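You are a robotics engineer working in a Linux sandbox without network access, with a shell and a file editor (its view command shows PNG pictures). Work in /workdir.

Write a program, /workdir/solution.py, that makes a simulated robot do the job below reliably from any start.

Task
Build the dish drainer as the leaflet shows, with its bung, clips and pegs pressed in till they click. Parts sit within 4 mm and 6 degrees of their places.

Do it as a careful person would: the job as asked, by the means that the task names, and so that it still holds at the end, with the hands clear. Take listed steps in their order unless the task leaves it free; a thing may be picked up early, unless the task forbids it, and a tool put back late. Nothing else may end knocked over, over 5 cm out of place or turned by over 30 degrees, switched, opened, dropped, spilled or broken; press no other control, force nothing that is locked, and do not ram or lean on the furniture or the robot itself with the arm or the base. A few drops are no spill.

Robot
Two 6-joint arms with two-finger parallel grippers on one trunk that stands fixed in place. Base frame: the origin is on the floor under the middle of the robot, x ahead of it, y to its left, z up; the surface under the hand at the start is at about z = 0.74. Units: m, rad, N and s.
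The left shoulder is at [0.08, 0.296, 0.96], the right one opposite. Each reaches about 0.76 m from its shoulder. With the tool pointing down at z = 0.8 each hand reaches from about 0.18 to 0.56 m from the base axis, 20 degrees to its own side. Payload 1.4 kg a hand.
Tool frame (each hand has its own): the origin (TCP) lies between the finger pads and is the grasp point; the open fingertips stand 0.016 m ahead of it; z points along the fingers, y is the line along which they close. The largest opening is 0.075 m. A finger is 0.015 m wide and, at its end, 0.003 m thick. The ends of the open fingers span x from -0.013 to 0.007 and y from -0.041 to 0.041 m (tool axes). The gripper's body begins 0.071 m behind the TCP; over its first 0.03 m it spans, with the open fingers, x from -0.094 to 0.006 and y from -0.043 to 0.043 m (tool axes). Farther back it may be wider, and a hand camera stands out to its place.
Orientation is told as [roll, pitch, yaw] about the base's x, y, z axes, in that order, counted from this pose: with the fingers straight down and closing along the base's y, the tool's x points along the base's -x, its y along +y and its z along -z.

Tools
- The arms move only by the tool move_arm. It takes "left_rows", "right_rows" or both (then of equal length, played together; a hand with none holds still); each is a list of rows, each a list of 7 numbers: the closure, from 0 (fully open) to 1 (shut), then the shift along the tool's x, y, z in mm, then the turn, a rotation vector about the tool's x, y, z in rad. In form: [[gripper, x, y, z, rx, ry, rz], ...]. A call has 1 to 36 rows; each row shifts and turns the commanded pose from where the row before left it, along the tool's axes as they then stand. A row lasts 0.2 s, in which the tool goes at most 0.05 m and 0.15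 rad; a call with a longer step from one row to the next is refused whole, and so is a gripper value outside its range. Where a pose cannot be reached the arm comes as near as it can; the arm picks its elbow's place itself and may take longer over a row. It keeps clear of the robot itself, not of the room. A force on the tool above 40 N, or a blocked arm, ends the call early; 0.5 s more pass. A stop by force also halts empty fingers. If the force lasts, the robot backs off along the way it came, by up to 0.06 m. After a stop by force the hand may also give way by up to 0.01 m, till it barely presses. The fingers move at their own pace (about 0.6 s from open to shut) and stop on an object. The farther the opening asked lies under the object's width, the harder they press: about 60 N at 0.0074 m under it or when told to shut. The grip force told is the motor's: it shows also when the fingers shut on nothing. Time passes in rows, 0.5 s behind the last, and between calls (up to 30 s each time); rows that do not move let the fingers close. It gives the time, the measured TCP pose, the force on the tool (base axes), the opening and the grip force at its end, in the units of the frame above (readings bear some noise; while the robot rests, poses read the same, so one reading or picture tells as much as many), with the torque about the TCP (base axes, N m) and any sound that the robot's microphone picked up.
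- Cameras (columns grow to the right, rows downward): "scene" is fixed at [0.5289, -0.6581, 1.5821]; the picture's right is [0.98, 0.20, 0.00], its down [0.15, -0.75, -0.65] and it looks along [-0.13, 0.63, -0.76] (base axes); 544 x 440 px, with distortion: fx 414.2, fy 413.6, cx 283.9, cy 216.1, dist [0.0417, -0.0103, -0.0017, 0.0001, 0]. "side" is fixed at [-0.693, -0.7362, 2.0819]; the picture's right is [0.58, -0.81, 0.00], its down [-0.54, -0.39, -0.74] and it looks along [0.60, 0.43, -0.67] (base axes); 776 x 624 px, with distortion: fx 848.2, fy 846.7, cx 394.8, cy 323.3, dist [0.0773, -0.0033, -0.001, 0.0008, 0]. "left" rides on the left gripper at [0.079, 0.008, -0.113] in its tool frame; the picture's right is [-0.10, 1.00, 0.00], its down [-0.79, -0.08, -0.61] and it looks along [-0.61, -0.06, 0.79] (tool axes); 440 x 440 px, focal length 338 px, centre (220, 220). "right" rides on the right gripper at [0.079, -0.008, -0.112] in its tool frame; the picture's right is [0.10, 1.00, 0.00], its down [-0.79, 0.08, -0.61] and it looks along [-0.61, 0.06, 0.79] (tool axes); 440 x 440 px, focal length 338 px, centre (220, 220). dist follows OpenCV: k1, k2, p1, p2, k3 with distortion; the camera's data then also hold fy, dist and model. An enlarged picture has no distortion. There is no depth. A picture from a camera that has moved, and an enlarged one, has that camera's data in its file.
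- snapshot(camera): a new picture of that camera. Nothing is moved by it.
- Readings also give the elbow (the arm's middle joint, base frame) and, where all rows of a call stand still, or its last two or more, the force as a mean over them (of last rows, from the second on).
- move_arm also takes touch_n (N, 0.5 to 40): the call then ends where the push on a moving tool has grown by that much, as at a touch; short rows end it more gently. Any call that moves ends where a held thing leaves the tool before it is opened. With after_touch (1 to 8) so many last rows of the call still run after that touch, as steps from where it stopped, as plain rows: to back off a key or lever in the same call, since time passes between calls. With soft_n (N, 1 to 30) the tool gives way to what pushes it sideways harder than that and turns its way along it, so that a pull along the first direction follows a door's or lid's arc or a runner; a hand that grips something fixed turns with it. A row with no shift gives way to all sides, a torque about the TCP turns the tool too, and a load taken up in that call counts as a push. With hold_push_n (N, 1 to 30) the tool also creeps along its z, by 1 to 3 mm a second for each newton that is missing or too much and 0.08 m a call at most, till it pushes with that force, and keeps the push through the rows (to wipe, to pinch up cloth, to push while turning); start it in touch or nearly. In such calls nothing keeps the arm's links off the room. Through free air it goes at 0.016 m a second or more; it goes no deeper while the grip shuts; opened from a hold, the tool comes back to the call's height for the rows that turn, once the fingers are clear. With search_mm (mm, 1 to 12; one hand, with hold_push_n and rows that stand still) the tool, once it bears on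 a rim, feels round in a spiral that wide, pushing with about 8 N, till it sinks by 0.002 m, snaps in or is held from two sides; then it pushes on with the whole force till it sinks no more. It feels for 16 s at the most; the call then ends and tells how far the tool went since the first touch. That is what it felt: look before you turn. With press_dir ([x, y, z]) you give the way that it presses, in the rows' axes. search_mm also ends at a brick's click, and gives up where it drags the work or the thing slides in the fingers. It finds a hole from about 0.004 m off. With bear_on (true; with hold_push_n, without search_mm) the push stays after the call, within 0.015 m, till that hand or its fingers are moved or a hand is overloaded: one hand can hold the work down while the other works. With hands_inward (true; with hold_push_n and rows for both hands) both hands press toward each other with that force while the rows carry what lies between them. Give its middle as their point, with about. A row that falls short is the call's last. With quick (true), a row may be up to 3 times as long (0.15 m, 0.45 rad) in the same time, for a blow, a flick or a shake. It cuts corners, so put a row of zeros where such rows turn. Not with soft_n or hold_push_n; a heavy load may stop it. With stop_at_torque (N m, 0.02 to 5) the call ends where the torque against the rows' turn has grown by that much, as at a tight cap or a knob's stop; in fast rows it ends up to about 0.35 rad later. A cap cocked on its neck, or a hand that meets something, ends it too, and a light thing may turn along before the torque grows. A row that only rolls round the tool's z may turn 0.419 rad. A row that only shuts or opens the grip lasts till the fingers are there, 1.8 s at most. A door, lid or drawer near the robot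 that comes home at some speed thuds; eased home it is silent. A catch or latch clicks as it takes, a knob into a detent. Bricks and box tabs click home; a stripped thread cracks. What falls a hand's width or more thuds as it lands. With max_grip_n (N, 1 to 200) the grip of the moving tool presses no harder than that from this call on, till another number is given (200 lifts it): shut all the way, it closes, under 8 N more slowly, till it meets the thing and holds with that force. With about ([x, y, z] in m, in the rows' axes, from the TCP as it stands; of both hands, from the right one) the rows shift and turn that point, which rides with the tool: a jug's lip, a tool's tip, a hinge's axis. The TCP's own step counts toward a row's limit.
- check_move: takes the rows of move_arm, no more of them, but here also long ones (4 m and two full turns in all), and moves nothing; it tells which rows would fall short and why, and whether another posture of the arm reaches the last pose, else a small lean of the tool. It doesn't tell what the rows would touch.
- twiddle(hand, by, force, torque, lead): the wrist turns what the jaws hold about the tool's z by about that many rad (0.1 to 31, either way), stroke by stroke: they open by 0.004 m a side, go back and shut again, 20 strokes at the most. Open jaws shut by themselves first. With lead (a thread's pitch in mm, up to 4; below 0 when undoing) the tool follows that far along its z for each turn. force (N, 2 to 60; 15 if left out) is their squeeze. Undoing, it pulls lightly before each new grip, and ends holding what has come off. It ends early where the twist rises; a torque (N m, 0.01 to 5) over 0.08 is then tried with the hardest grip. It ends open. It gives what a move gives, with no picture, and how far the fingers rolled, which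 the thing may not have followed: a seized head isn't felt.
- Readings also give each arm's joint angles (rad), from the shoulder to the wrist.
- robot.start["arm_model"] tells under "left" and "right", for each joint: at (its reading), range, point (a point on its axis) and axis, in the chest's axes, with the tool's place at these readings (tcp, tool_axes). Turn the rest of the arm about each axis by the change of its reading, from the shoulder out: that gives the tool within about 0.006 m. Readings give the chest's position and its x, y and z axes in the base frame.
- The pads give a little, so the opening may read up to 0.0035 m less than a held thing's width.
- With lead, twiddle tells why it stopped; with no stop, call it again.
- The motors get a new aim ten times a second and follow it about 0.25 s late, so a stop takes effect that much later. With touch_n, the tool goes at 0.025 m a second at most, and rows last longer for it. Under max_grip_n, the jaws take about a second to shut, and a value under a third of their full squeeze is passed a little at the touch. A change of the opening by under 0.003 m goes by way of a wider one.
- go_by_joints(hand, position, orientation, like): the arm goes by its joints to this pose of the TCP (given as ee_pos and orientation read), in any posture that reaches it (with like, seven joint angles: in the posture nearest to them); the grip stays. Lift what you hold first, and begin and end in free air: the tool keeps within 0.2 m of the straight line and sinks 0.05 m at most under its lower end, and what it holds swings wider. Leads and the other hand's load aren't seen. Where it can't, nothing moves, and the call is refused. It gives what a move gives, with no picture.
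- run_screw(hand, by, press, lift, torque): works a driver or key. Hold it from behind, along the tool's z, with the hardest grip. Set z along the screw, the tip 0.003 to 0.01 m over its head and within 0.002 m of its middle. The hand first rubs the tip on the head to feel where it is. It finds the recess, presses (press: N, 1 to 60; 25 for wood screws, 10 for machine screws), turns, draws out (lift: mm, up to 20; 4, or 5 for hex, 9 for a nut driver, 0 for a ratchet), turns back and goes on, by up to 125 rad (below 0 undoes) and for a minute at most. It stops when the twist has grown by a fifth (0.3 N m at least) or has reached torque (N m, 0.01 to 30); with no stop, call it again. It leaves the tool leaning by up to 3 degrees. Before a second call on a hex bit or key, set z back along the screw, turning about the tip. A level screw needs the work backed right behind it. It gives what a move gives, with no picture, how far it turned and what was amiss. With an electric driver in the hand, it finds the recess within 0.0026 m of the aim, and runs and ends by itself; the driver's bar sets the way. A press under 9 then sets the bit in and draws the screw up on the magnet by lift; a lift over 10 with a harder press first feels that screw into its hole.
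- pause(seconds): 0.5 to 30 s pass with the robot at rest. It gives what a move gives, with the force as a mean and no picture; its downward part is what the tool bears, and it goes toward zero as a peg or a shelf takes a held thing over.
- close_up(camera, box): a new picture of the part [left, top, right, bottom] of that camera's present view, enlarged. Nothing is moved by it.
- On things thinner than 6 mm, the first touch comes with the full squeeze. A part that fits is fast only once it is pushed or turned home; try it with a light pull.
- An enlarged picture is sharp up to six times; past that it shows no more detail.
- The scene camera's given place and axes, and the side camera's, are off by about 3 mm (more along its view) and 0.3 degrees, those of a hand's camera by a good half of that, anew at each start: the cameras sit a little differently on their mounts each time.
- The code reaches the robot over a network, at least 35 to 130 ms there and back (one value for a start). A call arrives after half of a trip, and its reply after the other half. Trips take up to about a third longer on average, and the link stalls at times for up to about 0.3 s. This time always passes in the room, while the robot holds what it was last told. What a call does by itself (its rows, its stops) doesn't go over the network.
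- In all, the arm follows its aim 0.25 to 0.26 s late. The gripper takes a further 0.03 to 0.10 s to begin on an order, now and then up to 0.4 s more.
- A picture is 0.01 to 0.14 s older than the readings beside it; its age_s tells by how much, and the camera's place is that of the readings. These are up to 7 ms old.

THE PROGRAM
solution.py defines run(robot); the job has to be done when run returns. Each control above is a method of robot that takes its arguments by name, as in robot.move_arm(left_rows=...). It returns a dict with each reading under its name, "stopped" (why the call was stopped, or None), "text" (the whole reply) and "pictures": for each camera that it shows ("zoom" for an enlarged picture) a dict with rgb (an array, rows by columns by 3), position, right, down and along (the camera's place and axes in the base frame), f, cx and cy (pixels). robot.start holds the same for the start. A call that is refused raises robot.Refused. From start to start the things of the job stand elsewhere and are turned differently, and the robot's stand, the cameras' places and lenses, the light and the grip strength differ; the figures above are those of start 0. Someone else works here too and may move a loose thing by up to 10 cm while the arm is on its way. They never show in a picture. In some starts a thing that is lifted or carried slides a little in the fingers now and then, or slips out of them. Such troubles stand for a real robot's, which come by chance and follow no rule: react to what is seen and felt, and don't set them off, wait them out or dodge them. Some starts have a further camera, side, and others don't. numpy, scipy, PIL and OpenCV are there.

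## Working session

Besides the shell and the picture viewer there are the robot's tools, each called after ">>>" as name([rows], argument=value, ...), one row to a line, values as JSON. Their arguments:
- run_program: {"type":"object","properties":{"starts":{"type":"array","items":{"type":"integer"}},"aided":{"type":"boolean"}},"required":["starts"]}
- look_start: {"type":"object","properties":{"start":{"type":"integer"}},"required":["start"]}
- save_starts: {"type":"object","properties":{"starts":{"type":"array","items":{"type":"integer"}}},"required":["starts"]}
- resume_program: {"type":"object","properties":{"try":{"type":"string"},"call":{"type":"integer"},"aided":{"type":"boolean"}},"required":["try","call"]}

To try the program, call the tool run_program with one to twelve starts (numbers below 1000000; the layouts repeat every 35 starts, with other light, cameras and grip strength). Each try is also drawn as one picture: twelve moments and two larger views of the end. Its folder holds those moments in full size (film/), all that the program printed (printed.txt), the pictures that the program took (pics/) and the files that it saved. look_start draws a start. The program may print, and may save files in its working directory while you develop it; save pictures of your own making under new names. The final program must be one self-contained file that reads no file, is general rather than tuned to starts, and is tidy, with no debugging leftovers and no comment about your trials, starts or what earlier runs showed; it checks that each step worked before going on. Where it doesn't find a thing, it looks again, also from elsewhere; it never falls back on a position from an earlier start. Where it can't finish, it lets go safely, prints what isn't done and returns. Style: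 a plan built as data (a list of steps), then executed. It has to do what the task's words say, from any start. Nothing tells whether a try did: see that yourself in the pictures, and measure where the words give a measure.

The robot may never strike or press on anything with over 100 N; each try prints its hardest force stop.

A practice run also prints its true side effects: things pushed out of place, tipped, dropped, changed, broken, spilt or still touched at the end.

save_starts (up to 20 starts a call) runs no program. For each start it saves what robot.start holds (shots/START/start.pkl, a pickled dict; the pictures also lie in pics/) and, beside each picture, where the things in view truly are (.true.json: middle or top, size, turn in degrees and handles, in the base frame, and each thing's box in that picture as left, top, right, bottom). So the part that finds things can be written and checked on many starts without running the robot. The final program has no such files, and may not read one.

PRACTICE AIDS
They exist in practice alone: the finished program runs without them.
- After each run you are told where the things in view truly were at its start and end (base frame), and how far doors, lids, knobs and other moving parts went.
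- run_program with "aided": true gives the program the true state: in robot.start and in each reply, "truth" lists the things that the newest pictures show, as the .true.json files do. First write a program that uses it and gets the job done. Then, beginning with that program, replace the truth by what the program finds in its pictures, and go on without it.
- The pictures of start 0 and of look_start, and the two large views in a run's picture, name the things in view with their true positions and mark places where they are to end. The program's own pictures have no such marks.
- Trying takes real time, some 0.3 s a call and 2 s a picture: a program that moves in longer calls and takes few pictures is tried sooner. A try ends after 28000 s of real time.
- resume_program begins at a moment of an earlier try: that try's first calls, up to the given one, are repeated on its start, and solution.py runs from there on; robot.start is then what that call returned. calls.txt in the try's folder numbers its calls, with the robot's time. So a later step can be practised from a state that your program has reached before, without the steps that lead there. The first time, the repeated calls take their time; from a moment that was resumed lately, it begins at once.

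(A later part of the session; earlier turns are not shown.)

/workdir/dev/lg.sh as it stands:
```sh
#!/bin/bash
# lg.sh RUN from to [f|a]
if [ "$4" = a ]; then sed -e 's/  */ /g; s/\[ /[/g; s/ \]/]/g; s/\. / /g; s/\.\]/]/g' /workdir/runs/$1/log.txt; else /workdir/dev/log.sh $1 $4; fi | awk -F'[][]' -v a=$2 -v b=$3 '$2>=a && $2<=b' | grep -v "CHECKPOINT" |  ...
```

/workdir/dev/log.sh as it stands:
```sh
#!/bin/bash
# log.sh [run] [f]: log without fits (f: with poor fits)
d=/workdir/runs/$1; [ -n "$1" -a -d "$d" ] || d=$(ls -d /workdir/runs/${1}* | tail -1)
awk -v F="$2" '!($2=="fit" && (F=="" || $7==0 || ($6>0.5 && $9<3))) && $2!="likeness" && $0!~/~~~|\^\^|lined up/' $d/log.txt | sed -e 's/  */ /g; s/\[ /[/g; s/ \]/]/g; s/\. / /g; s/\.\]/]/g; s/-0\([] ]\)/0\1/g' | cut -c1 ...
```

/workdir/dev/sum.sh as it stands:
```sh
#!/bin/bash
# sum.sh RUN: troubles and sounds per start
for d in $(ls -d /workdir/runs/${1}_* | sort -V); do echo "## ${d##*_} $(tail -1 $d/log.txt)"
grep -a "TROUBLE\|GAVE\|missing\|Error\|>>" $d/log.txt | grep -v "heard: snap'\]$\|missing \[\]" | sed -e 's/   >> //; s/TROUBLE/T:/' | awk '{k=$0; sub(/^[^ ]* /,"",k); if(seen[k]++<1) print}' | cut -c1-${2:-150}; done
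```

>>> run_program(starts=[82,87,89,91,93,94,96,97,98,101,102,108])

```text
start 82: the program ran to its end; ended at 1331 s after 893 calls; force stops 0; side effects: none; picture: runs/047_start82/film.png
truly, at the start (base frame, m): rack side middle [0.387, -0.272, 0.808], turned -90.0 degrees; rack side middle [0.387, -0.337, 0.808], turned -90.0 degrees; rack rod middle [0.256, 0.409, 0.75], turned -76.0 degrees; rack rod middle [0.342, 0.348, 0.761], turned -86.0 degrees; rack rod middle [0.382, 0.35, 0.761], turned -86.0 degrees; rack rod middle [0.42, 0.353, 0.761], turned -86.0 degrees; rack rod middle [0.461, 0.355, 0.761], turned -86.0 degrees; rack rod middle [0.501, 0.358, 0.761], turned -86.0 degrees; rack rod middle [0.576, 0.426, 0.746], turned 103.0 degrees; cutlery pot middle [0.683, -0.274, 0.782], turned -88.0 degrees; pot divider middle [0.227, -0.398, 0.798], turned -90.0 degrees; drain bung middle [0.243, 0.209, 0.752], turned 113.0 degrees; long clip middle [0.219, -0.028, 0.749], turned -130.0 degrees; handle clip middle [0.258, 0.123, 0.765], turned -167.0 degrees; long clip middle [0.192, 0.081, 0.749], turned 2.0 degrees; handle clip middle [0.233, -0.15, 0.765], turned 155.0 degrees
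truly, at the end (base frame, m): rack side middle [0.409, 0.09, 0.805], turned -90.0 degrees; rack side middle [0.41, -0.12, 0.805], turned -90.0 degrees; rack rod middle [0.463, -0.015, 0.857], turned 90.0 degrees; rack rod middle [0.411, -0.015, 0.787], turned 90.0 degrees; rack rod middle [0.384, -0.015, 0.787], turned 90.0 degrees; rack rod middle [0.359, -0.015, 0.787], turned 90.0 degrees; rack rod middle [0.333, -0.016, 0.787], turned 90.0 degrees; rack rod middle [0.488, -0.015, 0.857], turned 90.0 degrees; rack rod middle [0.439, -0.015, 0.857], turned -90.0 degrees; cutlery pot middle [0.409, 0.131, 0.787], turned -90.0 degrees; pot divider middle [0.409, 0.13, 0.799], turned -90.0 degrees; drain bung middle [0.365, -0.015, 0.758], turned -172.0 degrees; long clip middle [0.372, -0.12, 0.795], turned -90.0 degrees; handle clip middle [0.464, -0.12, 0.881], turned 91.0 degrees; long clip middle [0.371, 0.09, 0.795], turned 90.0 degrees; handle clip middle [0.463, 0.091, 0.881], turned -89.0 degrees

start 87: the program ran to its end; ended at 1248 s after 984 calls; force stops 0; side effects: none; picture: runs/047_start87/film.png
truly, at the start (base frame, m): rack side middle [0.383, -0.338, 0.808], turned -92.0 degrees; rack side middle [0.381, -0.403, 0.808], turned -92.0 degrees; rack rod middle [0.226, 0.265, 0.761], turned -90.0 degrees; rack rod middle [0.181, 0.312, 0.746], turned 90.0 degrees; rack rod middle [0.306, 0.265, 0.761], turned -90.0 degrees; rack rod middle [0.344, 0.265, 0.761], turned -90.0 degrees; rack rod middle [0.63, 0.337, 0.746], turned -63.0 degrees; rack rod middle [0.426, 0.265, 0.761], turned -90.0 degrees; rack rod middle [0.466, 0.265, 0.761], turned -90.0 degrees; cutlery pot middle [0.198, -0.129, 0.782], turned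 -7.0 degrees; pot divider middle [0.219, -0.458, 0.798], turned -92.0 degrees; drain bung middle [0.251, -0.241, 0.752], turned 167.0 degrees; long clip middle [0.193, 0.052, 0.749], turned 1.0 degrees; handle clip middle [0.243, 0.065, 0.765], turned -4.0 degrees; long clip middle [0.226, -0.047, 0.749], turned -91.0 degrees; handle clip middle [0.264, -0.13, 0.765], turned -13.0 degrees
truly, at the end (base frame, m): rack side middle [0.409, 0.04, 0.805], turned -90.0 degrees; rack side middle [0.41, -0.17, 0.805], turned -90.0 degrees; rack rod middle [0.487, -0.065, 0.857], turned -90.0 degrees; rack rod middle [0.439, -0.065, 0.857], turned -90.0 degrees; rack rod middle [0.358, -0.065, 0.787], turned -90.0 degrees; rack rod middle [0.411, -0.065, 0.787], turned -90.0 degrees; rack rod middle [0.463, -0.065, 0.857], turned 90.0 degrees; rack rod middle [0.384, -0.065, 0.787], turned -90.0 degrees; rack rod middle [0.333, -0.065, 0.787], turned -90.0 degrees; cutlery pot middle [0.191, -0.149, 0.782], turned -2.0 degrees; pot divider middle [0.218, -0.457, 0.798], turned -92.0 degrees; drain bung middle [0.365, -0.065, 0.758], turned -88.0 degrees; long clip middle [0.371, 0.04, 0.795], turned 90.0 degrees; handle clip middle [0.463, 0.04, 0.881], turned 90.0 degrees; long clip middle [0.372, -0.17, 0.795], turned -90.0 degrees; handle clip middle [0.464, -0.171, 0.881], turned -90.0 degrees

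start 89: the program ran to its end; ended at 1111 s after 727 calls; force stops 0; side effects: none; picture: runs/047_start89/film.png
truly, at the start (base frame, m): rack side middle [0.49, -0.165, 0.808], turned -90.0 degrees; rack side middle [0.49, -0.23, 0.808], turned -90.0 degrees; rack rod middle [0.303, 0.535, 0.75], turned -85.0 degrees; rack rod middle [0.373, 0.443, 0.761], turned -101.0 degrees; rack rod middle [0.412, 0.435, 0.761], turned -101.0 degrees; rack rod middle [0.45, 0.428, 0.761], turned -101.0 degrees; rack rod middle [0.491, 0.42, 0.761], turned -101.0 degrees; rack rod middle [0.53, 0.412, 0.761], turned -101.0 degrees; rack rod middle [0.706, 0.418, 0.746], turned -54.0 degrees; cutlery pot middle [0.382, -0.413, 0.782], turned -59.0 degrees; pot divider middle [0.33, -0.29, 0.798], turned -90.0 degrees; drain bung middle [0.328, 0.032, 0.752], turned -146.0 degrees; long clip middle [0.334, 0.122, 0.749], turned 64.0 degrees; handle clip middle [0.326, 0.217, 0.765], turned -15.0 degrees; long clip middle [0.304, -0.061, 0.749], turned 25.0 degrees; handle clip middle [0.375, 0.029, 0.765], turned -1.0 degrees
truly, at the end (base frame, m): rack side middle [0.509, 0.19, 0.805], turned -90.0 degrees; rack side middle [0.51, -0.02, 0.805], turned -90.0 degrees; rack rod middle [0.511, 0.085, 0.787], turned 90.0 degrees; rack rod middle [0.484, 0.085, 0.787], turned 90.0 degrees; rack rod middle [0.459, 0.085, 0.787], turned 90.0 degrees; rack rod middle [0.432, 0.085, 0.787], turned 90.0 degrees; rack rod middle [0.588, 0.085, 0.857], turned 90.0 degrees; rack rod middle [0.563, 0.085, 0.857], turned 90.0 degrees; rack rod middle [0.539, 0.085, 0.857], turned 90.0 degrees; cutlery pot middle [0.509, 0.231, 0.787], turned 90.0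 degrees; pot divider middle [0.509, 0.231, 0.799], turned -90.0 degrees; drain bung middle [0.465, 0.085, 0.758], turned -124.0 degrees; long clip middle [0.471, 0.19, 0.795], turned 90.0 degrees; handle clip middle [0.563, 0.19, 0.881], turned 90.0 degrees; long clip middle [0.472, -0.02, 0.795], turned -90.0 degrees; handle clip middle [0.564, -0.02, 0.881], turned 90.0 degrees

start 91: the program ran to its end; ended at 1266 s after 825 calls; force stops 0; side effects: none; picture: runs/047_start91/film.png
truly, at the start (base frame, m): rack side middle [0.568, -0.192, 0.808], turned -91.0 degrees; rack side middle [0.566, -0.257, 0.808], turned -91.0 degrees; rack rod middle [0.316, 0.432, 0.761], turned -93.0 degrees; rack rod middle [0.356, 0.43, 0.761], turned -93.0 degrees; rack rod middle [0.396, 0.428, 0.761], turned -93.0 degrees; rack rod middle [0.435, 0.427, 0.761], turned -93.0 degrees; rack rod middle [0.476, 0.425, 0.761], turned -93.0 degrees; rack rod middle [0.516, 0.423, 0.761], turned -93.0 degrees; rack rod middle [0.643, 0.391, 0.75], turned 155.0 degrees; cutlery pot middle [0.405, -0.199, 0.79], turned 102.0 degrees; pot divider middle [0.405, -0.314, 0.798], turned -91.0 degrees; drain bung middle [0.278, 0.04, 0.752], turned 152.0 degrees; long clip middle [0.317, 0.17, 0.749], turned -7.0 degrees; handle clip middle [0.365, 0.136, 0.765], turned 1.0 degrees; long clip middle [0.315, -0.108, 0.749], turned 113.0 degrees; handle clip middle [0.36, 0.014, 0.765], turned -22.0 degrees
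truly, at the end (base frame, m): rack side middle [0.51, -0.02, 0.805], turned -90.0 degrees; rack side middle [0.51, 0.19, 0.805], turned -90.0 degrees; rack rod middle [0.511, 0.085, 0.787], turned 90.0 degrees; rack rod middle [0.485, 0.085, 0.787], turned 90.0 degrees; rack rod middle [0.458, 0.085, 0.787], turned 90.0 degrees; rack rod middle [0.433, 0.086, 0.787], turned 90.0 degrees; rack rod middle [0.587, 0.086, 0.857], turned 90.0 degrees; rack rod middle [0.564, 0.086, 0.857], turned 90.0 degrees; rack rod middle [0.539, 0.086, 0.857], turned 90.0 degrees; cutlery pot middle [0.509, 0.231, 0.787], turned -90.0 degrees; pot divider middle [0.509, 0.231, 0.799], turned -90.0 degrees; drain bung middle [0.465, 0.085, 0.758], turned 2.0 degrees; long clip middle [0.472, -0.02, 0.795], turned -90.0 degrees; handle clip middle [0.564, 0.19, 0.881], turned 90.0 degrees; long clip middle [0.472, 0.19, 0.795], turned 90.0 degrees; handle clip middle [0.564, -0.02, 0.881], turned -90.0 degrees

start 93: the program ran to its end; ended at 1212 s after 800 calls; force stops 0; side effects: none; picture: runs/047_start93/film.png
truly, at the start (base frame, m): rack side middle [0.569, -0.26, 0.808], turned -82.0 degrees; rack side middle [0.579, -0.324, 0.808], turned -82.0 degrees; rack rod middle [0.322, 0.124, 0.746], turned 89.0 degrees; rack rod middle [0.406, 0.383, 0.761], turned -95.0 degrees; rack rod middle [0.446, 0.379, 0.761], turned -95.0 degrees; rack rod middle [0.484, 0.376, 0.761], turned -95.0 degrees; rack rod middle [0.525, 0.373, 0.761], turned -95.0 degrees; rack rod middle [0.565, 0.37, 0.761], turned -95.0 degrees; rack rod middle [0.773, 0.381, 0.746], turned -136.0 degrees; cutlery pot middle [0.335, -0.239, 0.786], turned 9.0 degrees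; pot divider middle [0.429, -0.407, 0.798], turned -82.0 degrees; drain bung middle [0.363, -0.142, 0.752], turned -75.0 degrees; long clip middle [0.37, 0.12, 0.749], turned 4.0 degrees; handle clip middle [0.416, 0.188, 0.765], turned -19.0 degrees; long clip middle [0.374, -0.029, 0.749], turned -3.0 degrees; handle clip middle [0.42, -0.097, 0.765], turned -170.0 degrees
truly, at the end (base frame, m): rack side middle [0.559, 0.14, 0.805], turned -90.0 degrees; rack side middle [0.56, -0.07, 0.805], turned -90.0 degrees; rack rod middle [0.534, 0.035, 0.787], turned 90.0 degrees; rack rod middle [0.561, 0.035, 0.787], turned 90.0 degrees; rack rod middle [0.509, 0.035, 0.787], turned 90.0 degrees; rack rod middle [0.482, 0.036, 0.787], turned 90.0 degrees; rack rod middle [0.638, 0.037, 0.857], turned 90.0 degrees; rack rod middle [0.613, 0.037, 0.857], turned 90.0 degrees; rack rod middle [0.59, 0.037, 0.857], turned 90.0 degrees; cutlery pot middle [0.559, 0.179, 0.787], turned 90.0 degrees; pot divider middle [0.56, 0.18, 0.799], turned 90.0 degrees; drain bung middle [0.515, 0.035, 0.758], turned -61.0 degrees; long clip middle [0.521, 0.14, 0.795], turned 90.0 degrees; handle clip middle [0.613, 0.14, 0.881], turned -90.0 degrees; long clip middle [0.522, -0.07, 0.795], turned -90.0 degrees; handle clip middle [0.614, -0.07, 0.881], turned 90.0 degrees

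start 94: the program ran to its end; ended at 1117 s after 762 calls; force stops 0; side effects: none; picture: runs/047_start94/film.png
truly, at the start (base frame, m): rack side middle [0.579, -0.41, 0.808], turned -115.0 degrees; rack side middle [0.551, -0.469, 0.808], turned -115.0 degrees; rack rod middle [0.308, 0.29, 0.761], turned -93.0 degrees; rack rod middle [0.348, 0.288, 0.761], turned -93.0 degrees; rack rod middle [0.388, 0.286, 0.761], turned -93.0 degrees; rack rod middle [0.669, 0.348, 0.746], turned 106.0 degrees; rack rod middle [0.468, 0.282, 0.761], turned -93.0 degrees; rack rod middle [0.508, 0.281, 0.761], turned -93.0 degrees; rack rod middle [0.548, 0.279, 0.761], turned -93.0 degrees; cutlery pot middle [0.413, -0.319, 0.79], turned 39.0 degrees; pot divider middle [0.381, -0.456, 0.798], turned -115.0 degrees; drain bung middle [0.276, -0.087, 0.752], turned -21.0 degrees; long clip middle [0.289, 0.032, 0.749], turned 20.0 degrees; handle clip middle [0.359, 0.033, 0.765], turned 18.0 degrees; long clip middle [0.343, -0.207, 0.749], turned -126.0 degrees; handle clip middle [0.335, -0.103, 0.765], turned -144.0 degrees
truly, at the end (base frame, m): rack side middle [0.51, -0.171, 0.805], turned -90.0 degrees; rack side middle [0.509, 0.04, 0.805], turned -90.0 degrees; rack rod middle [0.458, -0.065, 0.787], turned 90.0 degrees; rack rod middle [0.51, -0.065, 0.787], turned 90.0 degrees; rack rod middle [0.484, -0.065, 0.787], turned 90.0 degrees; rack rod middle [0.539, -0.065, 0.857], turned -90.0 degrees; rack rod middle [0.432, -0.065, 0.787], turned 90.0 degrees; rack rod middle [0.588, -0.065, 0.857], turned 90.0 degrees; rack rod middle [0.563, -0.065, 0.857], turned 90.0 degrees; cutlery pot middle [0.509, 0.079, 0.787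], turned 90.0 degrees; pot divider middle [0.51, 0.079, 0.799], turned -90.0 degrees; drain bung middle [0.465, -0.065, 0.758], turned 166.0 degrees; long clip middle [0.472, -0.171, 0.795], turned -90.0 degrees; handle clip middle [0.563, 0.04, 0.881], turned 91.0 degrees; long clip middle [0.471, 0.04, 0.795], turned -89.0 degrees; handle clip middle [0.564, -0.171, 0.881], turned -90.0 degrees

start 96: the program ran to its end; ended at 1164 s after 769 calls; force stops 0; side effects: none; picture: runs/047_start96/film.png
truly, at the start (base frame, m): rack side middle [0.461, -0.172, 0.808], turned -96.0 degrees; rack side middle [0.454, -0.237, 0.808], turned -96.0 degrees; rack rod middle [0.276, 0.415, 0.761], turned -90.0 degrees; rack rod middle [0.211, 0.393, 0.746], turned 93.0 degrees; rack rod middle [0.356, 0.415, 0.761], turned -90.0 degrees; rack rod middle [0.394, 0.415, 0.761], turned -90.0 degrees; rack rod middle [0.436, 0.415, 0.761], turned -90.0 degrees; rack rod middle [0.476, 0.415, 0.761], turned -90.0 degrees; rack rod middle [0.622, 0.504, 0.746], turned 66.0 degrees; cutlery pot middle [0.236, -0.18, 0.786], turned -6.0 degrees; pot divider middle [0.289, -0.279, 0.798], turned -96.0 degrees; drain bung middle [0.314, -0.043, 0.752], turned 16.0 degrees; long clip middle [0.257, 0.185, 0.749], turned 0.0 degrees; handle clip middle [0.296, 0.049, 0.765], turned 142.0 degrees; long clip middle [0.221, 0.179, 0.749], turned -2.0 degrees; handle clip middle [0.313, 0.227, 0.765], turned 149.0 degrees
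truly, at the end (base frame, m): rack side middle [0.459, 0.19, 0.805], turned -90.0 degrees; rack side middle [0.459, -0.02, 0.805], turned -90.0 degrees; rack rod middle [0.409, 0.084, 0.787], turned 90.0 degrees; rack rod middle [0.513, 0.085, 0.857], turned -90.0 degrees; rack rod middle [0.46, 0.084, 0.787], turned 90.0 degrees; rack rod middle [0.434, 0.084, 0.787], turned 90.0 degrees; rack rod middle [0.382, 0.084, 0.787], turned 90.0 degrees; rack rod middle [0.537, 0.085, 0.857], turned 90.0 degrees; rack rod middle [0.489, 0.085, 0.857], turned -90.0 degrees; cutlery pot middle [0.459, 0.231, 0.787], turned 90.0 degrees; pot divider middle [0.459, 0.231, 0.799], turned -90.0 degrees; drain bung middle [0.415, 0.085, 0.758], turned 38.0 degrees; long clip middle [0.421, 0.19, 0.795], turned 90.0 degrees; handle clip middle [0.513, -0.02, 0.881], turned 90.0 degrees; long clip middle [0.421, -0.02, 0.795], turned -90.0 degrees; handle clip middle [0.513, 0.19, 0.881], turned 90.0 degrees

start 97: the program ran to its end; ended at 1290 s after 912 calls; force stops 0; side effects: none; picture: runs/047_start97/film.png
truly, at the start (base frame, m): rack side middle [0.549, -0.211, 0.808], turned -96.0 degrees; rack side middle [0.542, -0.275, 0.808], turned -96.0 degrees; rack rod middle [0.364, 0.357, 0.761], turned -79.0 degrees; rack rod middle [0.403, 0.365, 0.761], turned -79.0 degrees; rack rod middle [0.442, 0.372, 0.761], turned -79.0 degrees; rack rod middle [0.48, 0.38, 0.761], turned -79.0 degrees; rack rod middle [0.775, 0.345, 0.746], turned 83.0 degrees; rack rod middle [0.56, 0.396, 0.761], turned -79.0 degrees; rack rod middle [0.599, 0.403, 0.761], turned -79.0 degrees; cutlery pot middle [0.334, -0.152, 0.787], turned 166.0 degrees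; pot divider middle [0.376, -0.317, 0.798], turned -96.0 degrees; drain bung middle [0.418, -0.131, 0.752], turned -70.0 degrees; long clip middle [0.399, 0.174, 0.749], turned 27.0 degrees; handle clip middle [0.367, -0.036, 0.765], turned 138.0 degrees; long clip middle [0.33, 0.165, 0.749], turned -178.0 degrees; handle clip middle [0.364, 0.086, 0.765], turned 89.0 degrees
truly, at the end (base frame, m): rack side middle [0.559, -0.07, 0.805], turned -90.0 degrees; rack side middle [0.559, 0.14, 0.805], turned -90.0 degrees; rack rod middle [0.56, 0.034, 0.787], turned -90.0 degrees; rack rod middle [0.534, 0.034, 0.787], turned -90.0 degrees; rack rod middle [0.508, 0.034, 0.787], turned -90.0 degrees; rack rod middle [0.482, 0.034, 0.787], turned -90.0 degrees; rack rod middle [0.589, 0.034, 0.857], turned 90.0 degrees; rack rod middle [0.637, 0.034, 0.857], turned -90.0 degrees; rack rod middle [0.613, 0.034, 0.857], turned 90.0 degrees; cutlery pot middle [0.559, 0.18, 0.787], turned -90.0 degrees; pot divider middle [0.56, 0.18, 0.799], turned -90.0 degrees; drain bung middle [0.515, 0.035, 0.758], turned -116.0 degrees; long clip middle [0.521, 0.14, 0.795], turned 90.0 degrees; handle clip middle [0.613, 0.14, 0.881], turned -90.0 degrees; long clip middle [0.521, -0.07, 0.795], turned 90.0 degrees; handle clip middle [0.613, -0.07, 0.881], turned 91.0 degrees

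start 98: the program ran to its end; ended at 756 s after 521 calls; force stops 0; side effects: none; picture: runs/047_start98/film.png
truly, at the start (base frame, m): rack side middle [0.548, -0.225, 0.808], turned -87.0 degrees; rack side middle [0.552, -0.29, 0.808], turned -87.0 degrees; rack rod middle [0.369, 0.38, 0.761], turned -89.0 degrees; rack rod middle [0.77, 0.412, 0.746], turned -102.0 degrees; rack rod middle [0.449, 0.38, 0.761], turned -89.0 degrees; rack rod middle [0.488, 0.381, 0.761], turned -89.0 degrees; rack rod middle [0.529, 0.381, 0.761], turned -89.0 degrees; rack rod middle [0.569, 0.382, 0.761], turned -89.0 degrees; rack rod middle [0.609, 0.382, 0.761], turned -89.0 degrees; cutlery pot middle [0.388, -0.228, 0.79], turned 85.0 degrees; pot divider middle [0.395, -0.358, 0.798], turned -87.0 degrees; drain bung middle [0.491, -0.437, 0.752], turned 63.0 degrees; long clip middle [0.36, 0.189, 0.749], turned -153.0 degrees; handle clip middle [0.354, 0.036, 0.765], turned 166.0 degrees; long clip middle [0.374, -0.096, 0.749], turned -174.0 degrees; handle clip middle [0.55, -0.169, 0.765], turned 90.0 degrees
truly, at the end (base frame, m): rack side middle [0.559, -0.07, 0.805], turned -90.0 degrees; rack side middle [0.56, 0.14, 0.805], turned -90.0 degrees; rack rod middle [0.56, 0.035, 0.787], turned 90.0 degrees; rack rod middle [0.983, 0.369, 0.746], turned -95.0 degrees; rack rod middle [0.535, 0.036, 0.787], turned 90.0 degrees; rack rod middle [0.508, 0.035, 0.787], turned 90.0 degrees; rack rod middle [0.482, 0.035, 0.787], turned 90.0 degrees; rack rod middle [0.637, 0.033, 0.857], turned 90.0 degrees; rack rod middle [0.613, 0.033, 0.857], turned -90.0 degrees; cutlery pot middle [0.388, -0.228, 0.79], turned 85.0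 degrees; pot divider middle [0.395, -0.358, 0.798], turned -87.0 degrees; drain bung middle [0.515, 0.035, 0.758], turned 115.0 degrees; long clip middle [0.522, 0.14, 0.795], turned -90.0 degrees; handle clip middle [0.354, 0.036, 0.765], turned 166.0 degrees; long clip middle [0.521, -0.069, 0.795], turned 90.0 degrees; handle clip middle [0.55, -0.169, 0.765], turned 90.0 degrees

start 101: the program ran to its end; ended at 1301 s after 867 calls; force stops 0; side effects: none; picture: runs/047_start101/film.png
truly, at the start (base frame, m): rack side middle [0.551, -0.14, 0.808], turned -89.0 degrees; rack side middle [0.552, -0.205, 0.808], turned -89.0 degrees; rack rod middle [0.265, 0.447, 0.746], turned -85.0 degrees; rack rod middle [0.365, 0.465, 0.761], turned -90.0 degrees; rack rod middle [0.405, 0.465, 0.761], turned -90.0 degrees; rack rod middle [0.444, 0.465, 0.761], turned -90.0 degrees; rack rod middle [0.683, 0.498, 0.746], turned -91.0 degrees; rack rod middle [0.525, 0.465, 0.761], turned -90.0 degrees; rack rod middle [0.565, 0.465, 0.761], turned -90.0 degrees; cutlery pot middle [0.352, -0.145, 0.79], turned -169.0 degrees; pot divider middle [0.394, -0.269, 0.798], turned -89.0 degrees; drain bung middle [0.282, 0.045, 0.752], turned -95.0 degrees; long clip middle [0.312, 0.185, 0.749], turned 10.0 degrees; handle clip middle [0.355, 0.297, 0.765], turned -6.0 degrees; long clip middle [0.322, -0.035, 0.749], turned 135.0 degrees; handle clip middle [0.373, 0.124, 0.765], turned 5.0 degrees
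truly, at the end (base frame, m): rack side middle [0.51, 0.03, 0.805], turned -90.0 degrees; rack side middle [0.51, 0.24, 0.805], turned -90.0 degrees; rack rod middle [0.511, 0.135, 0.787], turned 90.0 degrees; rack rod middle [0.485, 0.135, 0.787], turned 90.0 degrees; rack rod middle [0.458, 0.135, 0.787], turned 90.0 degrees; rack rod middle [0.433, 0.135, 0.787], turned 90.0 degrees; rack rod middle [0.539, 0.135, 0.857], turned -90.0 degrees; rack rod middle [0.587, 0.135, 0.857], turned 90.0 degrees; rack rod middle [0.563, 0.135, 0.857], turned -90.0 degrees; cutlery pot middle [0.51, 0.28, 0.787], turned -90.0 degrees; pot divider middle [0.51, 0.279, 0.799], turned -89.0 degrees; drain bung middle [0.465, 0.135, 0.758], turned -80.0 degrees; long clip middle [0.472, 0.03, 0.795], turned 90.0 degrees; handle clip middle [0.564, 0.03, 0.881], turned 90.0 degrees; long clip middle [0.472, 0.24, 0.795], turned -90.0 degrees; handle clip middle [0.564, 0.24, 0.881], turned 90.0 degrees

start 102: the program ran to its end; ended at 1069 s after 707 calls; force stops 0; side effects: none; picture: runs/047_start102/film.png
truly, at the start (base frame, m): rack side middle [0.424, -0.188, 0.808], turned -87.0 degrees; rack side middle [0.427, -0.253, 0.808], turned -87.0 degrees; rack rod middle [0.269, 0.391, 0.761], turned -99.0 degrees; rack rod middle [0.308, 0.385, 0.761], turned -99.0 degrees; rack rod middle [0.348, 0.379, 0.761], turned -99.0 degrees; rack rod middle [0.386, 0.373, 0.761], turned -99.0 degrees; rack rod middle [0.427, 0.366, 0.761], turned -99.0 degrees; rack rod middle [0.466, 0.36, 0.761], turned -99.0 degrees; rack rod middle [0.506, 0.354, 0.761], turned -99.0 degrees; cutlery pot middle [0.42, -0.439, 0.782], turned 95.0 degrees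; pot divider middle [0.269, -0.32, 0.798], turned -87.0 degrees; drain bung middle [0.222, 0.139, 0.752], turned -15.0 degrees; long clip middle [0.29, 0.188, 0.749], turned 31.0 degrees; handle clip middle [0.273, -0.087, 0.765], turned -51.0 degrees; long clip middle [0.257, 0.018, 0.749], turned 163.0 degrees; handle clip middle [0.31, 0.079, 0.765], turned -10.0 degrees
truly, at the end (base frame, m): rack side middle [0.459, -0.07, 0.805], turned -90.0 degrees; rack side middle [0.459, 0.14, 0.805], turned -90.0 degrees; rack rod middle [0.538, 0.035, 0.857], turned 90.0 degrees; rack rod middle [0.461, 0.035, 0.787], turned 90.0 degrees; rack rod middle [0.434, 0.035, 0.787], turned 90.0 degrees; rack rod middle [0.408, 0.035, 0.787], turned 90.0 degrees; rack rod middle [0.383, 0.035, 0.787], turned 90.0 degrees; rack rod middle [0.513, 0.035, 0.857], turned 90.0 degrees; rack rod middle [0.489, 0.035, 0.857], turned 90.0 degrees; cutlery pot middle [0.459, 0.181, 0.787], turned 90.0 degrees; pot divider middle [0.459, 0.18, 0.799], turned -90.0 degrees; drain bung middle [0.415, 0.035, 0.758], turned -84.0 degrees; long clip middle [0.421, 0.14, 0.795], turned 90.0 degrees; handle clip middle [0.513, 0.14, 0.881], turned 90.0 degrees; long clip middle [0.421, -0.07, 0.795], turned 90.0 degrees; handle clip middle [0.513, -0.07, 0.881], turned -90.0 degrees

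start 108: the program ran to its end; ended at 1273 s after 859 calls; force stops 0; side effects: none; picture: runs/047_start108/film.png
truly, at the start (base frame, m): rack side middle [0.54, -0.215, 0.808], turned -90.0 degrees; rack side middle [0.54, -0.28, 0.808], turned -90.0 degrees; rack rod middle [0.48, 0.402, 0.761], turned -94.0 degrees; rack rod middle [0.52, 0.4, 0.761], turned -94.0 degrees; rack rod middle [0.56, 0.397, 0.761], turned -94.0 degrees; rack rod middle [0.599, 0.394, 0.761], turned -94.0 degrees; rack rod middle [0.375, 0.373, 0.746], turned 87.0 degrees; rack rod middle [0.68, 0.388, 0.761], turned -94.0 degrees; rack rod middle [0.72, 0.385, 0.761], turned -94.0 degrees; cutlery pot middle [0.362, -0.468, 0.782], turned 21.0 degrees; pot divider middle [0.38, -0.34, 0.798], turned -90.0 degrees; drain bung middle [0.691, -0.279, 0.752], turned -23.0 degrees; long clip middle [0.341, 0.121, 0.749], turned 11.0 degrees; handle clip middle [0.399, 0.096, 0.765], turned 2.0 degrees; long clip middle [0.412, -0.094, 0.749], turned 179.0 degrees; handle clip middle [0.383, 0.002, 0.765], turned 124.0 degrees
truly, at the end (base frame, m): rack side middle [0.56, 0.142, 0.805], turned -91.0 degrees; rack side middle [0.555, -0.068, 0.805], turned -91.0 degrees; rack rod middle [0.532, 0.038, 0.787], turned 89.0 degrees; rack rod middle [0.506, 0.038, 0.787], turned 89.0 degrees; rack rod middle [0.48, 0.039, 0.787], turned 89.0 degrees; rack rod middle [0.635, 0.036, 0.857], turned 88.0 degrees; rack rod middle [0.558, 0.037, 0.787], turned -92.0 degrees; rack rod middle [0.611, 0.037, 0.857], turned -91.0 degrees; rack rod middle [0.587, 0.037, 0.857], turned 89.0 degrees; cutlery pot middle [0.561, 0.182, 0.787], turned -91.0 degrees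; pot divider middle [0.561, 0.183, 0.799], turned -91.0 degrees; drain bung middle [0.513, 0.039, 0.758], turned -4.0 degrees; long clip middle [0.522, 0.143, 0.795], turned 89.0 degrees; handle clip middle [0.614, 0.141, 0.881], turned 89.0 degrees; long clip middle [0.517, -0.067, 0.795], turned 89.0 degrees; handle clip middle [0.609, -0.069, 0.881], turned 89.0 degrees
```

```bash
cd /workdir; dev/sum.sh 047 130 | head -70; grep -a UNDONE runs/047_*/log.txt | cut -c1-150
```

```text
## start82 [893] real time 2075 cpu 177
[181] missing ['leaflet0']
[441] T: the long clip is not where it was
## start87 [984] real time 2214 cpu 232
[145] missing ['pot0']
[472] T: the rod is not in its seat
[590] ['stopped in row 9 (left hand): the held thing left the tool; the commanded pose is now the measured one']
[591] T: the left arm was stopped on its way
[613] T: the rod has to be taken another way
[838] T: no pot is within reach
[984] GAVE UP no pot is within reach
## start89 [727] real time 1776 cpu 130
## start91 [825] real time 1993 cpu 129
## start93 [800] real time 1898 cpu 129
## start94 [762] real time 1815 cpu 119
[469] ['stopped in row 1 (left hand): the held thing left the tool; the commanded pose is now the measured one']
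## start96 [769] real time 1904 cpu 122
[471] T: out of reach
## start97 [912] real time 2105 cpu 167
[633] ['heard: thud', 'stopped in row 21 (left hand): the held thing left the tool; the commanded pose is now the measured one']
[634] T: the left arm was stopped on its way
[656] T: the handle clip is not gripped
## start98 [521] real time 1231 cpu 113
[468] T: the rod is not gripped
[481] T: no rod is within reach
[521] GAVE UP no rod is within reach
## start101 [867] real time 2032 cpu 153
[803] T: no free way for the right arm
## start102 [707] real time 1795 cpu 117
## start108 [859] real time 2026 cpu 138
[72] ['stopped in row 7 (right hand): the held thing left the tool; the commanded pose is now the measured one']
[73] T: the right arm was stopped on its way
[81] missing ['side1']
[193] T: no side is within reach
[639] ['heard: snap', 'stopped in row 3 (right hand): the arm was blocked; the commanded pose is now the measured one']
runs/047_start101/log.txt:[867] UNDONE [] []
runs/047_start102/log.txt:[707] UNDONE [] []
runs/047_start108/log.txt:[859] UNDONE [] []
runs/047_start82/log.txt:[893] UNDONE [] []
runs/047_start87/log.txt:[984] UNDONE ['pot', 'divider'] []
runs/047_start89/log.txt:[727] UNDONE [] []
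runs/047_start91/log.txt:[825] UNDONE [] []
runs/047_start93/log.txt:[800] UNDONE [] []
runs/047_start94/log.txt:[762] UNDONE [] []
runs/047_start96/log.txt:[769] UNDONE [] []
runs/047_start97/log.txt:[912] UNDONE [] []
runs/047_start98/log.txt:[521] UNDONE ['rod', 'handle clip', 'handle clip', 'peg', 'peg', 'peg', 'peg', 'pot', 'divider'] []
```

```bash
cd /workdir; grep -a "^\[4[5-7][0-9]\]" runs/047_start98/log.txt | sed 's/  */ /g' | cut -c1-140 | head -40; echo; grep -a "trial pot\|sweep gain" runs/047_start87/log.txt | sed 's/  */ /g; s/ up.*//; s/trial pot0 merit//' | tr '\n' ';' | cut -c1-3000
```

```text
[451] fit 521 left tray0 0.57 256 sur 0.5 e0.27 [-0.5 -0.7 -0.1] [-0. 0. -0.1]
[451] fit 522 left side0 0.00 0 sur 0.0 e0.00 [0. 0. 0.] [0. 0. 0.]
[451] fit 523 left side1 0.00 0 sur 0.0 e0.00 [0. 0. 0.] [0. 0. 0.]
[451] fit 524 left rod5 0.42 277 sur 0.5 e0.30 [-0. 0. 0.1] [ 0.7 -0. 0. ]
[452] fit 525 scene tray0 0.75 387 sur 0.1 e0.60 [ 0. -0. 0.] [0. 0. 0.]
[452] fit 526 scene side0 0.73 458 sur 0.7 e0.44 [ 0. -0. -0.] [ 0.3 0. -0. ]
[452] fit 527 scene side1 0.74 457 sur 0.9 e0.43 [-0. 0. 0.] [ 0.4 -0. 0. ]
[452] fit 528 scene rod5 0.54 391 sur 0.5 e0.61 [-0. 0. 0.1] [-0.4 -0. 0.1]
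[452] home? True 1.2 -0.4 [ 0. -1.2 -0.6] [-0.1 -0.5 0.1] F [ 3.3 -3.7 2.5]
[455] fit 529 left tray0 0.60 312 sur 0.2 e0.28 [ 0.1 -0.3 0.1] [-0. -0. -0.]
[455] fit 530 left side0 0.62 179 sur 1.5 e0.39 [ 0.1 -0.2 -0.5] [-0.2 0. -0. ]
[455] fit 531 left side1 0.00 0 sur 0.0 e0.00 [0. 0. 0.] [0. 0. 0.]
[455] fit 532 left rod5 0.41 500 sur 0.4 e0.50 [-0.1 -0.5 0.6] [-0. -0. 0.1]
[456] fit 533 scene tray0 0.73 385 sur 0.3 e0.57 [0. 0. 0.] [ 0. -0. 0.]
[456] fit 534 scene side0 0.74 461 sur 1.5 e0.44 [0. 0.1 0. ] [-0.1 0. 0. ]
[456] fit 535 scene side1 0.71 450 sur 1.6 e0.42 [-0. 0.1 0. ] [-0.1 -0. 0. ]
[456] fit 536 scene rod5 0.49 436 sur 0.5 e0.60 [-0. -0.8 -0.1] [ 0.3 -0. 0. ]
[456] left True 1.2 0.1 [-0.2 -1.1 -0.3] [-0.2 0. 0.2] F [ 1.3 -1.6 -0.5]
[456] CHECKPOINT done
[456] ===== rod6 left cost 14.1 [ 0. -55. 4.] lean 42 relay
[461] fit 537 left rod6 0.71 500 sur 0.7 e0.50 [ 0.5 -1.1 -1.1] [-0.3 -0.1 0.2]
[464] fit 538 left rod6 0.70 500 sur 0.4 e0.49 [-0.4 0.7 0.4] [-0. 0. -0.1]
[464] at grip [-0.7 -0.1 0.2] [ 0.1 -0.4 -0.1] short 9.9
[467] closed gap 0.0 44.1 [ 0.4 4.3 -1.3] [-0.7 -0.1 0.6]
[468] TROUBLE the rod is not gripped
[468] CHECKPOINT trouble
[468] CHECKPOINT done
[470] fit 539 scene tray0 0.74 500 sur 0.2 e0.62 [0. 0. 0.] [-0. 0. 0.]
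[471] fit 540 side tray0 0.62 457 sur 0.6 e0.55 [-0. 0. -0.1] [-0. -0. -0.]
[472] fit 541 scene holder0 0.63 500 sur 1.5 e0.28 [0. 0.1 0.1] [ 0. -0. 0.1]
[473] fit 542 side holder0 0.47 500 sur 1.0 e0.18 [-0. 0.1 0.2] [0.1 0.1 0. ]
[473] fit 543 side holder0 0.50 500 sur 1.8 e0.33 [-1.9 -1. -0.8] [0.2 0.2 0.3]
[474] fit 544 scene cradle0 0.53 500 sur 0.8 e0.50 [ 0.1 -0. -0. ] [ 0. -0. -0.]
[475] fit 545 side cradle0 0.56 500 sur 0.9 e0.52 [ 0.1 -0. -0.2] [-0. 0.1 0. ]
[476] fit 546 scene cradle0 0.53 500 sur 0.7 e0.52 [ 0.1 -0. -0. ] [ 0. -0. 0.]
[476] fit 547 scene rod6 0.04 396 sur 1.1 e0.00 [ 0.8 -1.1 -0.2] [ 0.1 -0. -0. ]
[476] fit 548 scene rod6 0.08 396 sur 2.1 e0.00 [ 0.8 10.6 -0.1] [-0.3 0. 0.2]
[476] fit 549 scene rod6 0.05 403 sur 1.0 e0.00 [ 0.8 -0.2 -0.1] [0.1 0. 0.1]
[476] fit 550 scene rod6 0.04 402 sur 0.9 e0.00 [ 0.7 0.5 -0.1] [-0. 0. 0.]
[476] fit 551 scene rod6 0.07 398 sur 2.1 e0.00 [ 0.8 10.4 -0. ] [-0.4 0. 0.1]

[46]  0.00 [ 140. -278. 782.];[47]  0.00 [140. 222. 782.];[48]  0.00 [135. 162. 782.];[49]  0.00 [140. 222. 782.];[55]  0.00 [ 135. -288. 782.];[56]  0.00 [ 115. -318. 782.];[57]  0.00 [ 230. -403. 782.];[58]  0.00 [ 130. -303. 782.];[62]  0.00 [150. 227. 782.];[63]  0.00 [145. 187. 782.];[64]  0.00 [155. 267. 782.];[65]  0.00 [140. 142. 782.];[77]  0.00 [160. 32. 782.];[78]  0.00 [170. 62. 782.];[79]  0.00 [115. -53. 782.];[80]  0.00 [160. 52. 782.];[82]  0.00 [ 210. -443. 782.];[83]  0.00 [ 200. -443. 782.];[84]  0.00 [ 215. -453. 782.];[93]  0.00 [170. 222. 782.];[94]  0.00 [165. 237. 782.];[95]  0.00 [170. 202. 782.];[96]  0.00 [180. 262. 782.];[96] sweep gain 41.4 of 221.6;[100] sweep gain 32.4 of 190.5;[104]  0.00 [ 210. -360. 782.];[105]  0.00 [ 220. -360. 782.];[106]  0.00 [ 235. -340. 782.];[107]  0.00 [ 225. -360. 782.];[115] sweep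 gain 33.3 of 166.2;[121] sweep gain 20.0 of 141.2;[125] sweep gain 15.8 of 126.2;[128] sweep gain 17.7 of 114.4;[131] sweep gain 11.8 of 101.1;[133] sweep gain 10.3 of 92.2;[137]  0.00 [ 210. -375. 782.];[138]  0.00 [ 120. -420. 782.];[139]  0.00 [ 230. -390. 782.];[140]  0.00 [ 235. -395. 782.];[140] sweep gain 8.8 of 84.5;[142] sweep gain 7.2 of 77.9;[606] sweep gain 28.7 of 46.5;[610] sweep gain 0.0 of 25.0;[847]  0.00 [140. 222. 788.];[848]  0.00 [140. 222. 788.];[849]  0.00 [140. 222. 782.];[850]  0.00 [140. 222. 782.];[851]  0.00 [135. 222. 788.];[852]  0.00 [135. 222. 788.];[853]  0.00 [130. 222. 782.];[854]  0.00 [135. 222. 782.];[855]  0.00 [140. 162. 788.];[856]  0.00 [140. 162. 788.];[857]  0.00 [140. 162. 782.];[858]  0.00 [140. 162. 782.];[859]  0.00 [135. 162. 788.];[860]  0.00 [130. 162. 782.];[861]  0.00 [130. 162. 788.];[862]  0.00 [125. 162. 788.];[863]  0.00 [135. 102. 788.];[864]  0.00 [135. 82. 788.];[865]  0.00 [135. 92. 782.];[866]  0.00 [140. 102. 782.];[867]  0.00 [135. 82. 788.];[868]  0.00 [135. 87. 782.];[869]  0.00 [145. 122. 788.];[870]  0.00 [135. 82. 782.];[871]  0.00 [ 145. -273. 782.];[872]  0.00 [ 145. -273. 782.];[873]  0.00 [ 140. -293. 788.];[874]  0.00 [ 140. -278. 788.];[875]  0.00 [ 125. -278. 763.];[876]  0.00 [ 135. -278. 788.];[877]  0.00 [ 130. -278. 782.];[878]  0.00 [ 130. -278. 782.];[880]  1.21 [ 230. -388. 763.];[881]  0.00 [ 225. -393. 763.];[882]  0.00 [ 225. -393. 763.];[883]  0.00 [ 230. -388. 763.];[884]  0.00 [ 225. -408. 788.];[885]  0.00 [ 230. -398. 782.];[886]  0.00 [ 230. -398. 782.];[887]  0.00 [ 225. -408. 788.];[888]  0.00 [ 225. -413. 788.];[889]  0.00 [ 225. -413. 788.];[890]  0.00 [ 225. -418. 788.];[891]  0.00 [ 225. -418. 788.];[892]  0.00 [ 225. -418. 788.];[893]  0.00 [ 225. -408. 788.];[894]  0.00 [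 230. -413. 782.];[895]  0.00 [ 230. -413. 782.];[896]  0.00 [ 140. -293. 782.];[897]  0.00 [ 135. -298. 788.];[898]  0.00 [ 140. -288. 782.];[899]  0.00 [ 140. -298. 788.];[900]  0.00 [ 125. -288. 763.];[901]  0.00 [ 115. -293. 763.];[902]  0.00 [ 130. -303. 782.];[903]  0.00 [ 120. -298. 763.];[904]  0.00 [ 120. -318. 788.];[905]  0.00 [ 115.
```

```bash
cd /workdir && dev/lg.sh 047_start108 62 215 | grep -v "trial\|False\|sweep" | cut -c1-130 | head -44; dev/lg.sh 047_start108 625 650 | cut -c1-130
```

```text
[68] at grip [-0.3 -1.2 -1.1] [-0.1 0.1 -0.4] short 0.0
[69] closed gap 7.8 50.4 [-1.6 -0.8 -1] [-0.1 0 -0.3]
[71] in hand [1.6 0.1 0.8] [-0.2 0.1 0] gap 7.8
[72] >> ['stopped in row 7 (right hand): the held thing left the tool; the commanded pose is now the measured one']
[73] TROUBLE the right arm was stopped on its way
[81] missing ['side1']
[81] ===== bung0 right cost 2.9 [0 0 22] lean 40 
[87] at grip [6.2 -0.5 2.5] [-0.1 0.8 0] short 0.0
[89] at grip [6.2 -0.3 1.2] [-0.1 0.9 0] short 0.0
[91] at grip [6.8 -0.1 0.7] [-0.1 1.1 0.1] short 0.0
[92] closed gap 10.4 51.2 [7.3 -0.2 1] [0 1.2 0.1]
[94] in hand [-6.5 0 -1] [0 -0.6 0] gap 10.4
[100] line up [-4.1 -2.3 6.9] [-0.8 1 0.2]
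[103] line up [-2.7 -1.1 8.7] [-0.5 0.4 0.2]
[106] line up [0.5 -2.5 9.8] [-0.3 0.4 0.1]
[109] line up [-1.2 -2.7 11.3] [-0.1 0.4 -0.2]
[111] down [-0.9 -0.5 2.7] [-0.2 0.2 -0.1]
[112] >> ['heard: snap']
[112] push 8 [-1.3 -1.3 -1.4] [-0.4 0.4 0]
[117] left True 0.1 0.6 [0 0.1 0.6] [-0.1 -0.1 0]
[117] ===== side0 right cost 6.0 [30 0 94] lean 40 relay
[123] at grip [-0.3 0.9 1.1] [0.1 0 0.2] short 0.0
[124] closed gap 7.6 50.1 [-0.9 0.8 0.9] [0.1 -0.1 0.2]
[126] in hand [1.3 0 -1.2] [-0.1 -1 -0.3] gap 7.6
[132] line up [-5.1 -3 23.2] [-0.5 0.8 0.1]
[135] line up [-2.2 -1 26] [0 0.4 0.1]
[138] line up [-2.2 -0.2 28.6] [-0.2 0.2 0]
[141] line up [0.1 -0.4 27.2] [-0.1 0 0.1]
[144] down [-1.1 -0.3 -1.1] [-0.2 0.1 -0.1]
[147] home? True 0.8 0.3 [-0.5 -0.4 0.2] [-0.2 0.1 -0.1]
[151] left True 0.5 0.2 [-0.5 0.1 0.1] [0.2 0.1 0]
[151] ===== side0 left cost 2.3 [30 0 75] lean 60 
[158] at grip [-3.1 -0.3 -0.7] [2.4 4.6 1.6] short 0.0
[160] at grip [-1.5 2.4 -0.8] [0.2 0.2 -0.1] short 0.0
[162] at grip [2.5 -0.1 3] [-0.5 9 0.5] short 0.0
[163] closed gap 8.2 51.2 [1 -1.1 2.8] [0.3 9 2.3]
[168] in hand [2.9 0 2.4] [0.5 5.2 0] gap 7.7
[174] line up [-4.4 3.3 24.2] [0.9 0.9 -0.1]
[177] line up [-1.9 0.8 25.2] [0.2 0.3 -0.2]
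[180] line up [-2.2 0.4 25] [0.1 0.4 0]
[183] line up [1.3 1.3 28.6] [0 0.1 -0.2]
[186] down [-1.5 0 -1] [0.1 0.3 0.1]
[189] home? True 0.8 0.2 [-0.3 0.4 0.2] [0.2 0 0.2]
[193] left True 0.5 0.0 [-0.3 0.2 0] [0 0 0.1]
[625] in hand [-0.4 0 0.8] [0 -0.4 0] gap 10.8
[632] line up [-3.2 -0.6 16.2] [-0.2 1.2 -0.5]
[635] line up [-0.8 -0.6 19.3] [-0.3 0.2 0]
[637] down [-1.5 -0.7 4.2] [-0.2 0.3 -0.5]
[638] push 8 [-2.6 -1.4 2.8] [-0.3 0.6 -0.4]
[639] >> ['heard: snap', 'stopped in row 3 (right hand): the arm was blocked; the commanded pose is now the measured one']
[640] push 12 [-0.7 -0.3 2.6] [0.1 0.5 -0.3]
[645] left True 0.1 0.7 [0 0.1 0.6] [0.1 0.2 0]
[645] ===== peg2 right cost 1.3 [0 0 80] lean 40 
```

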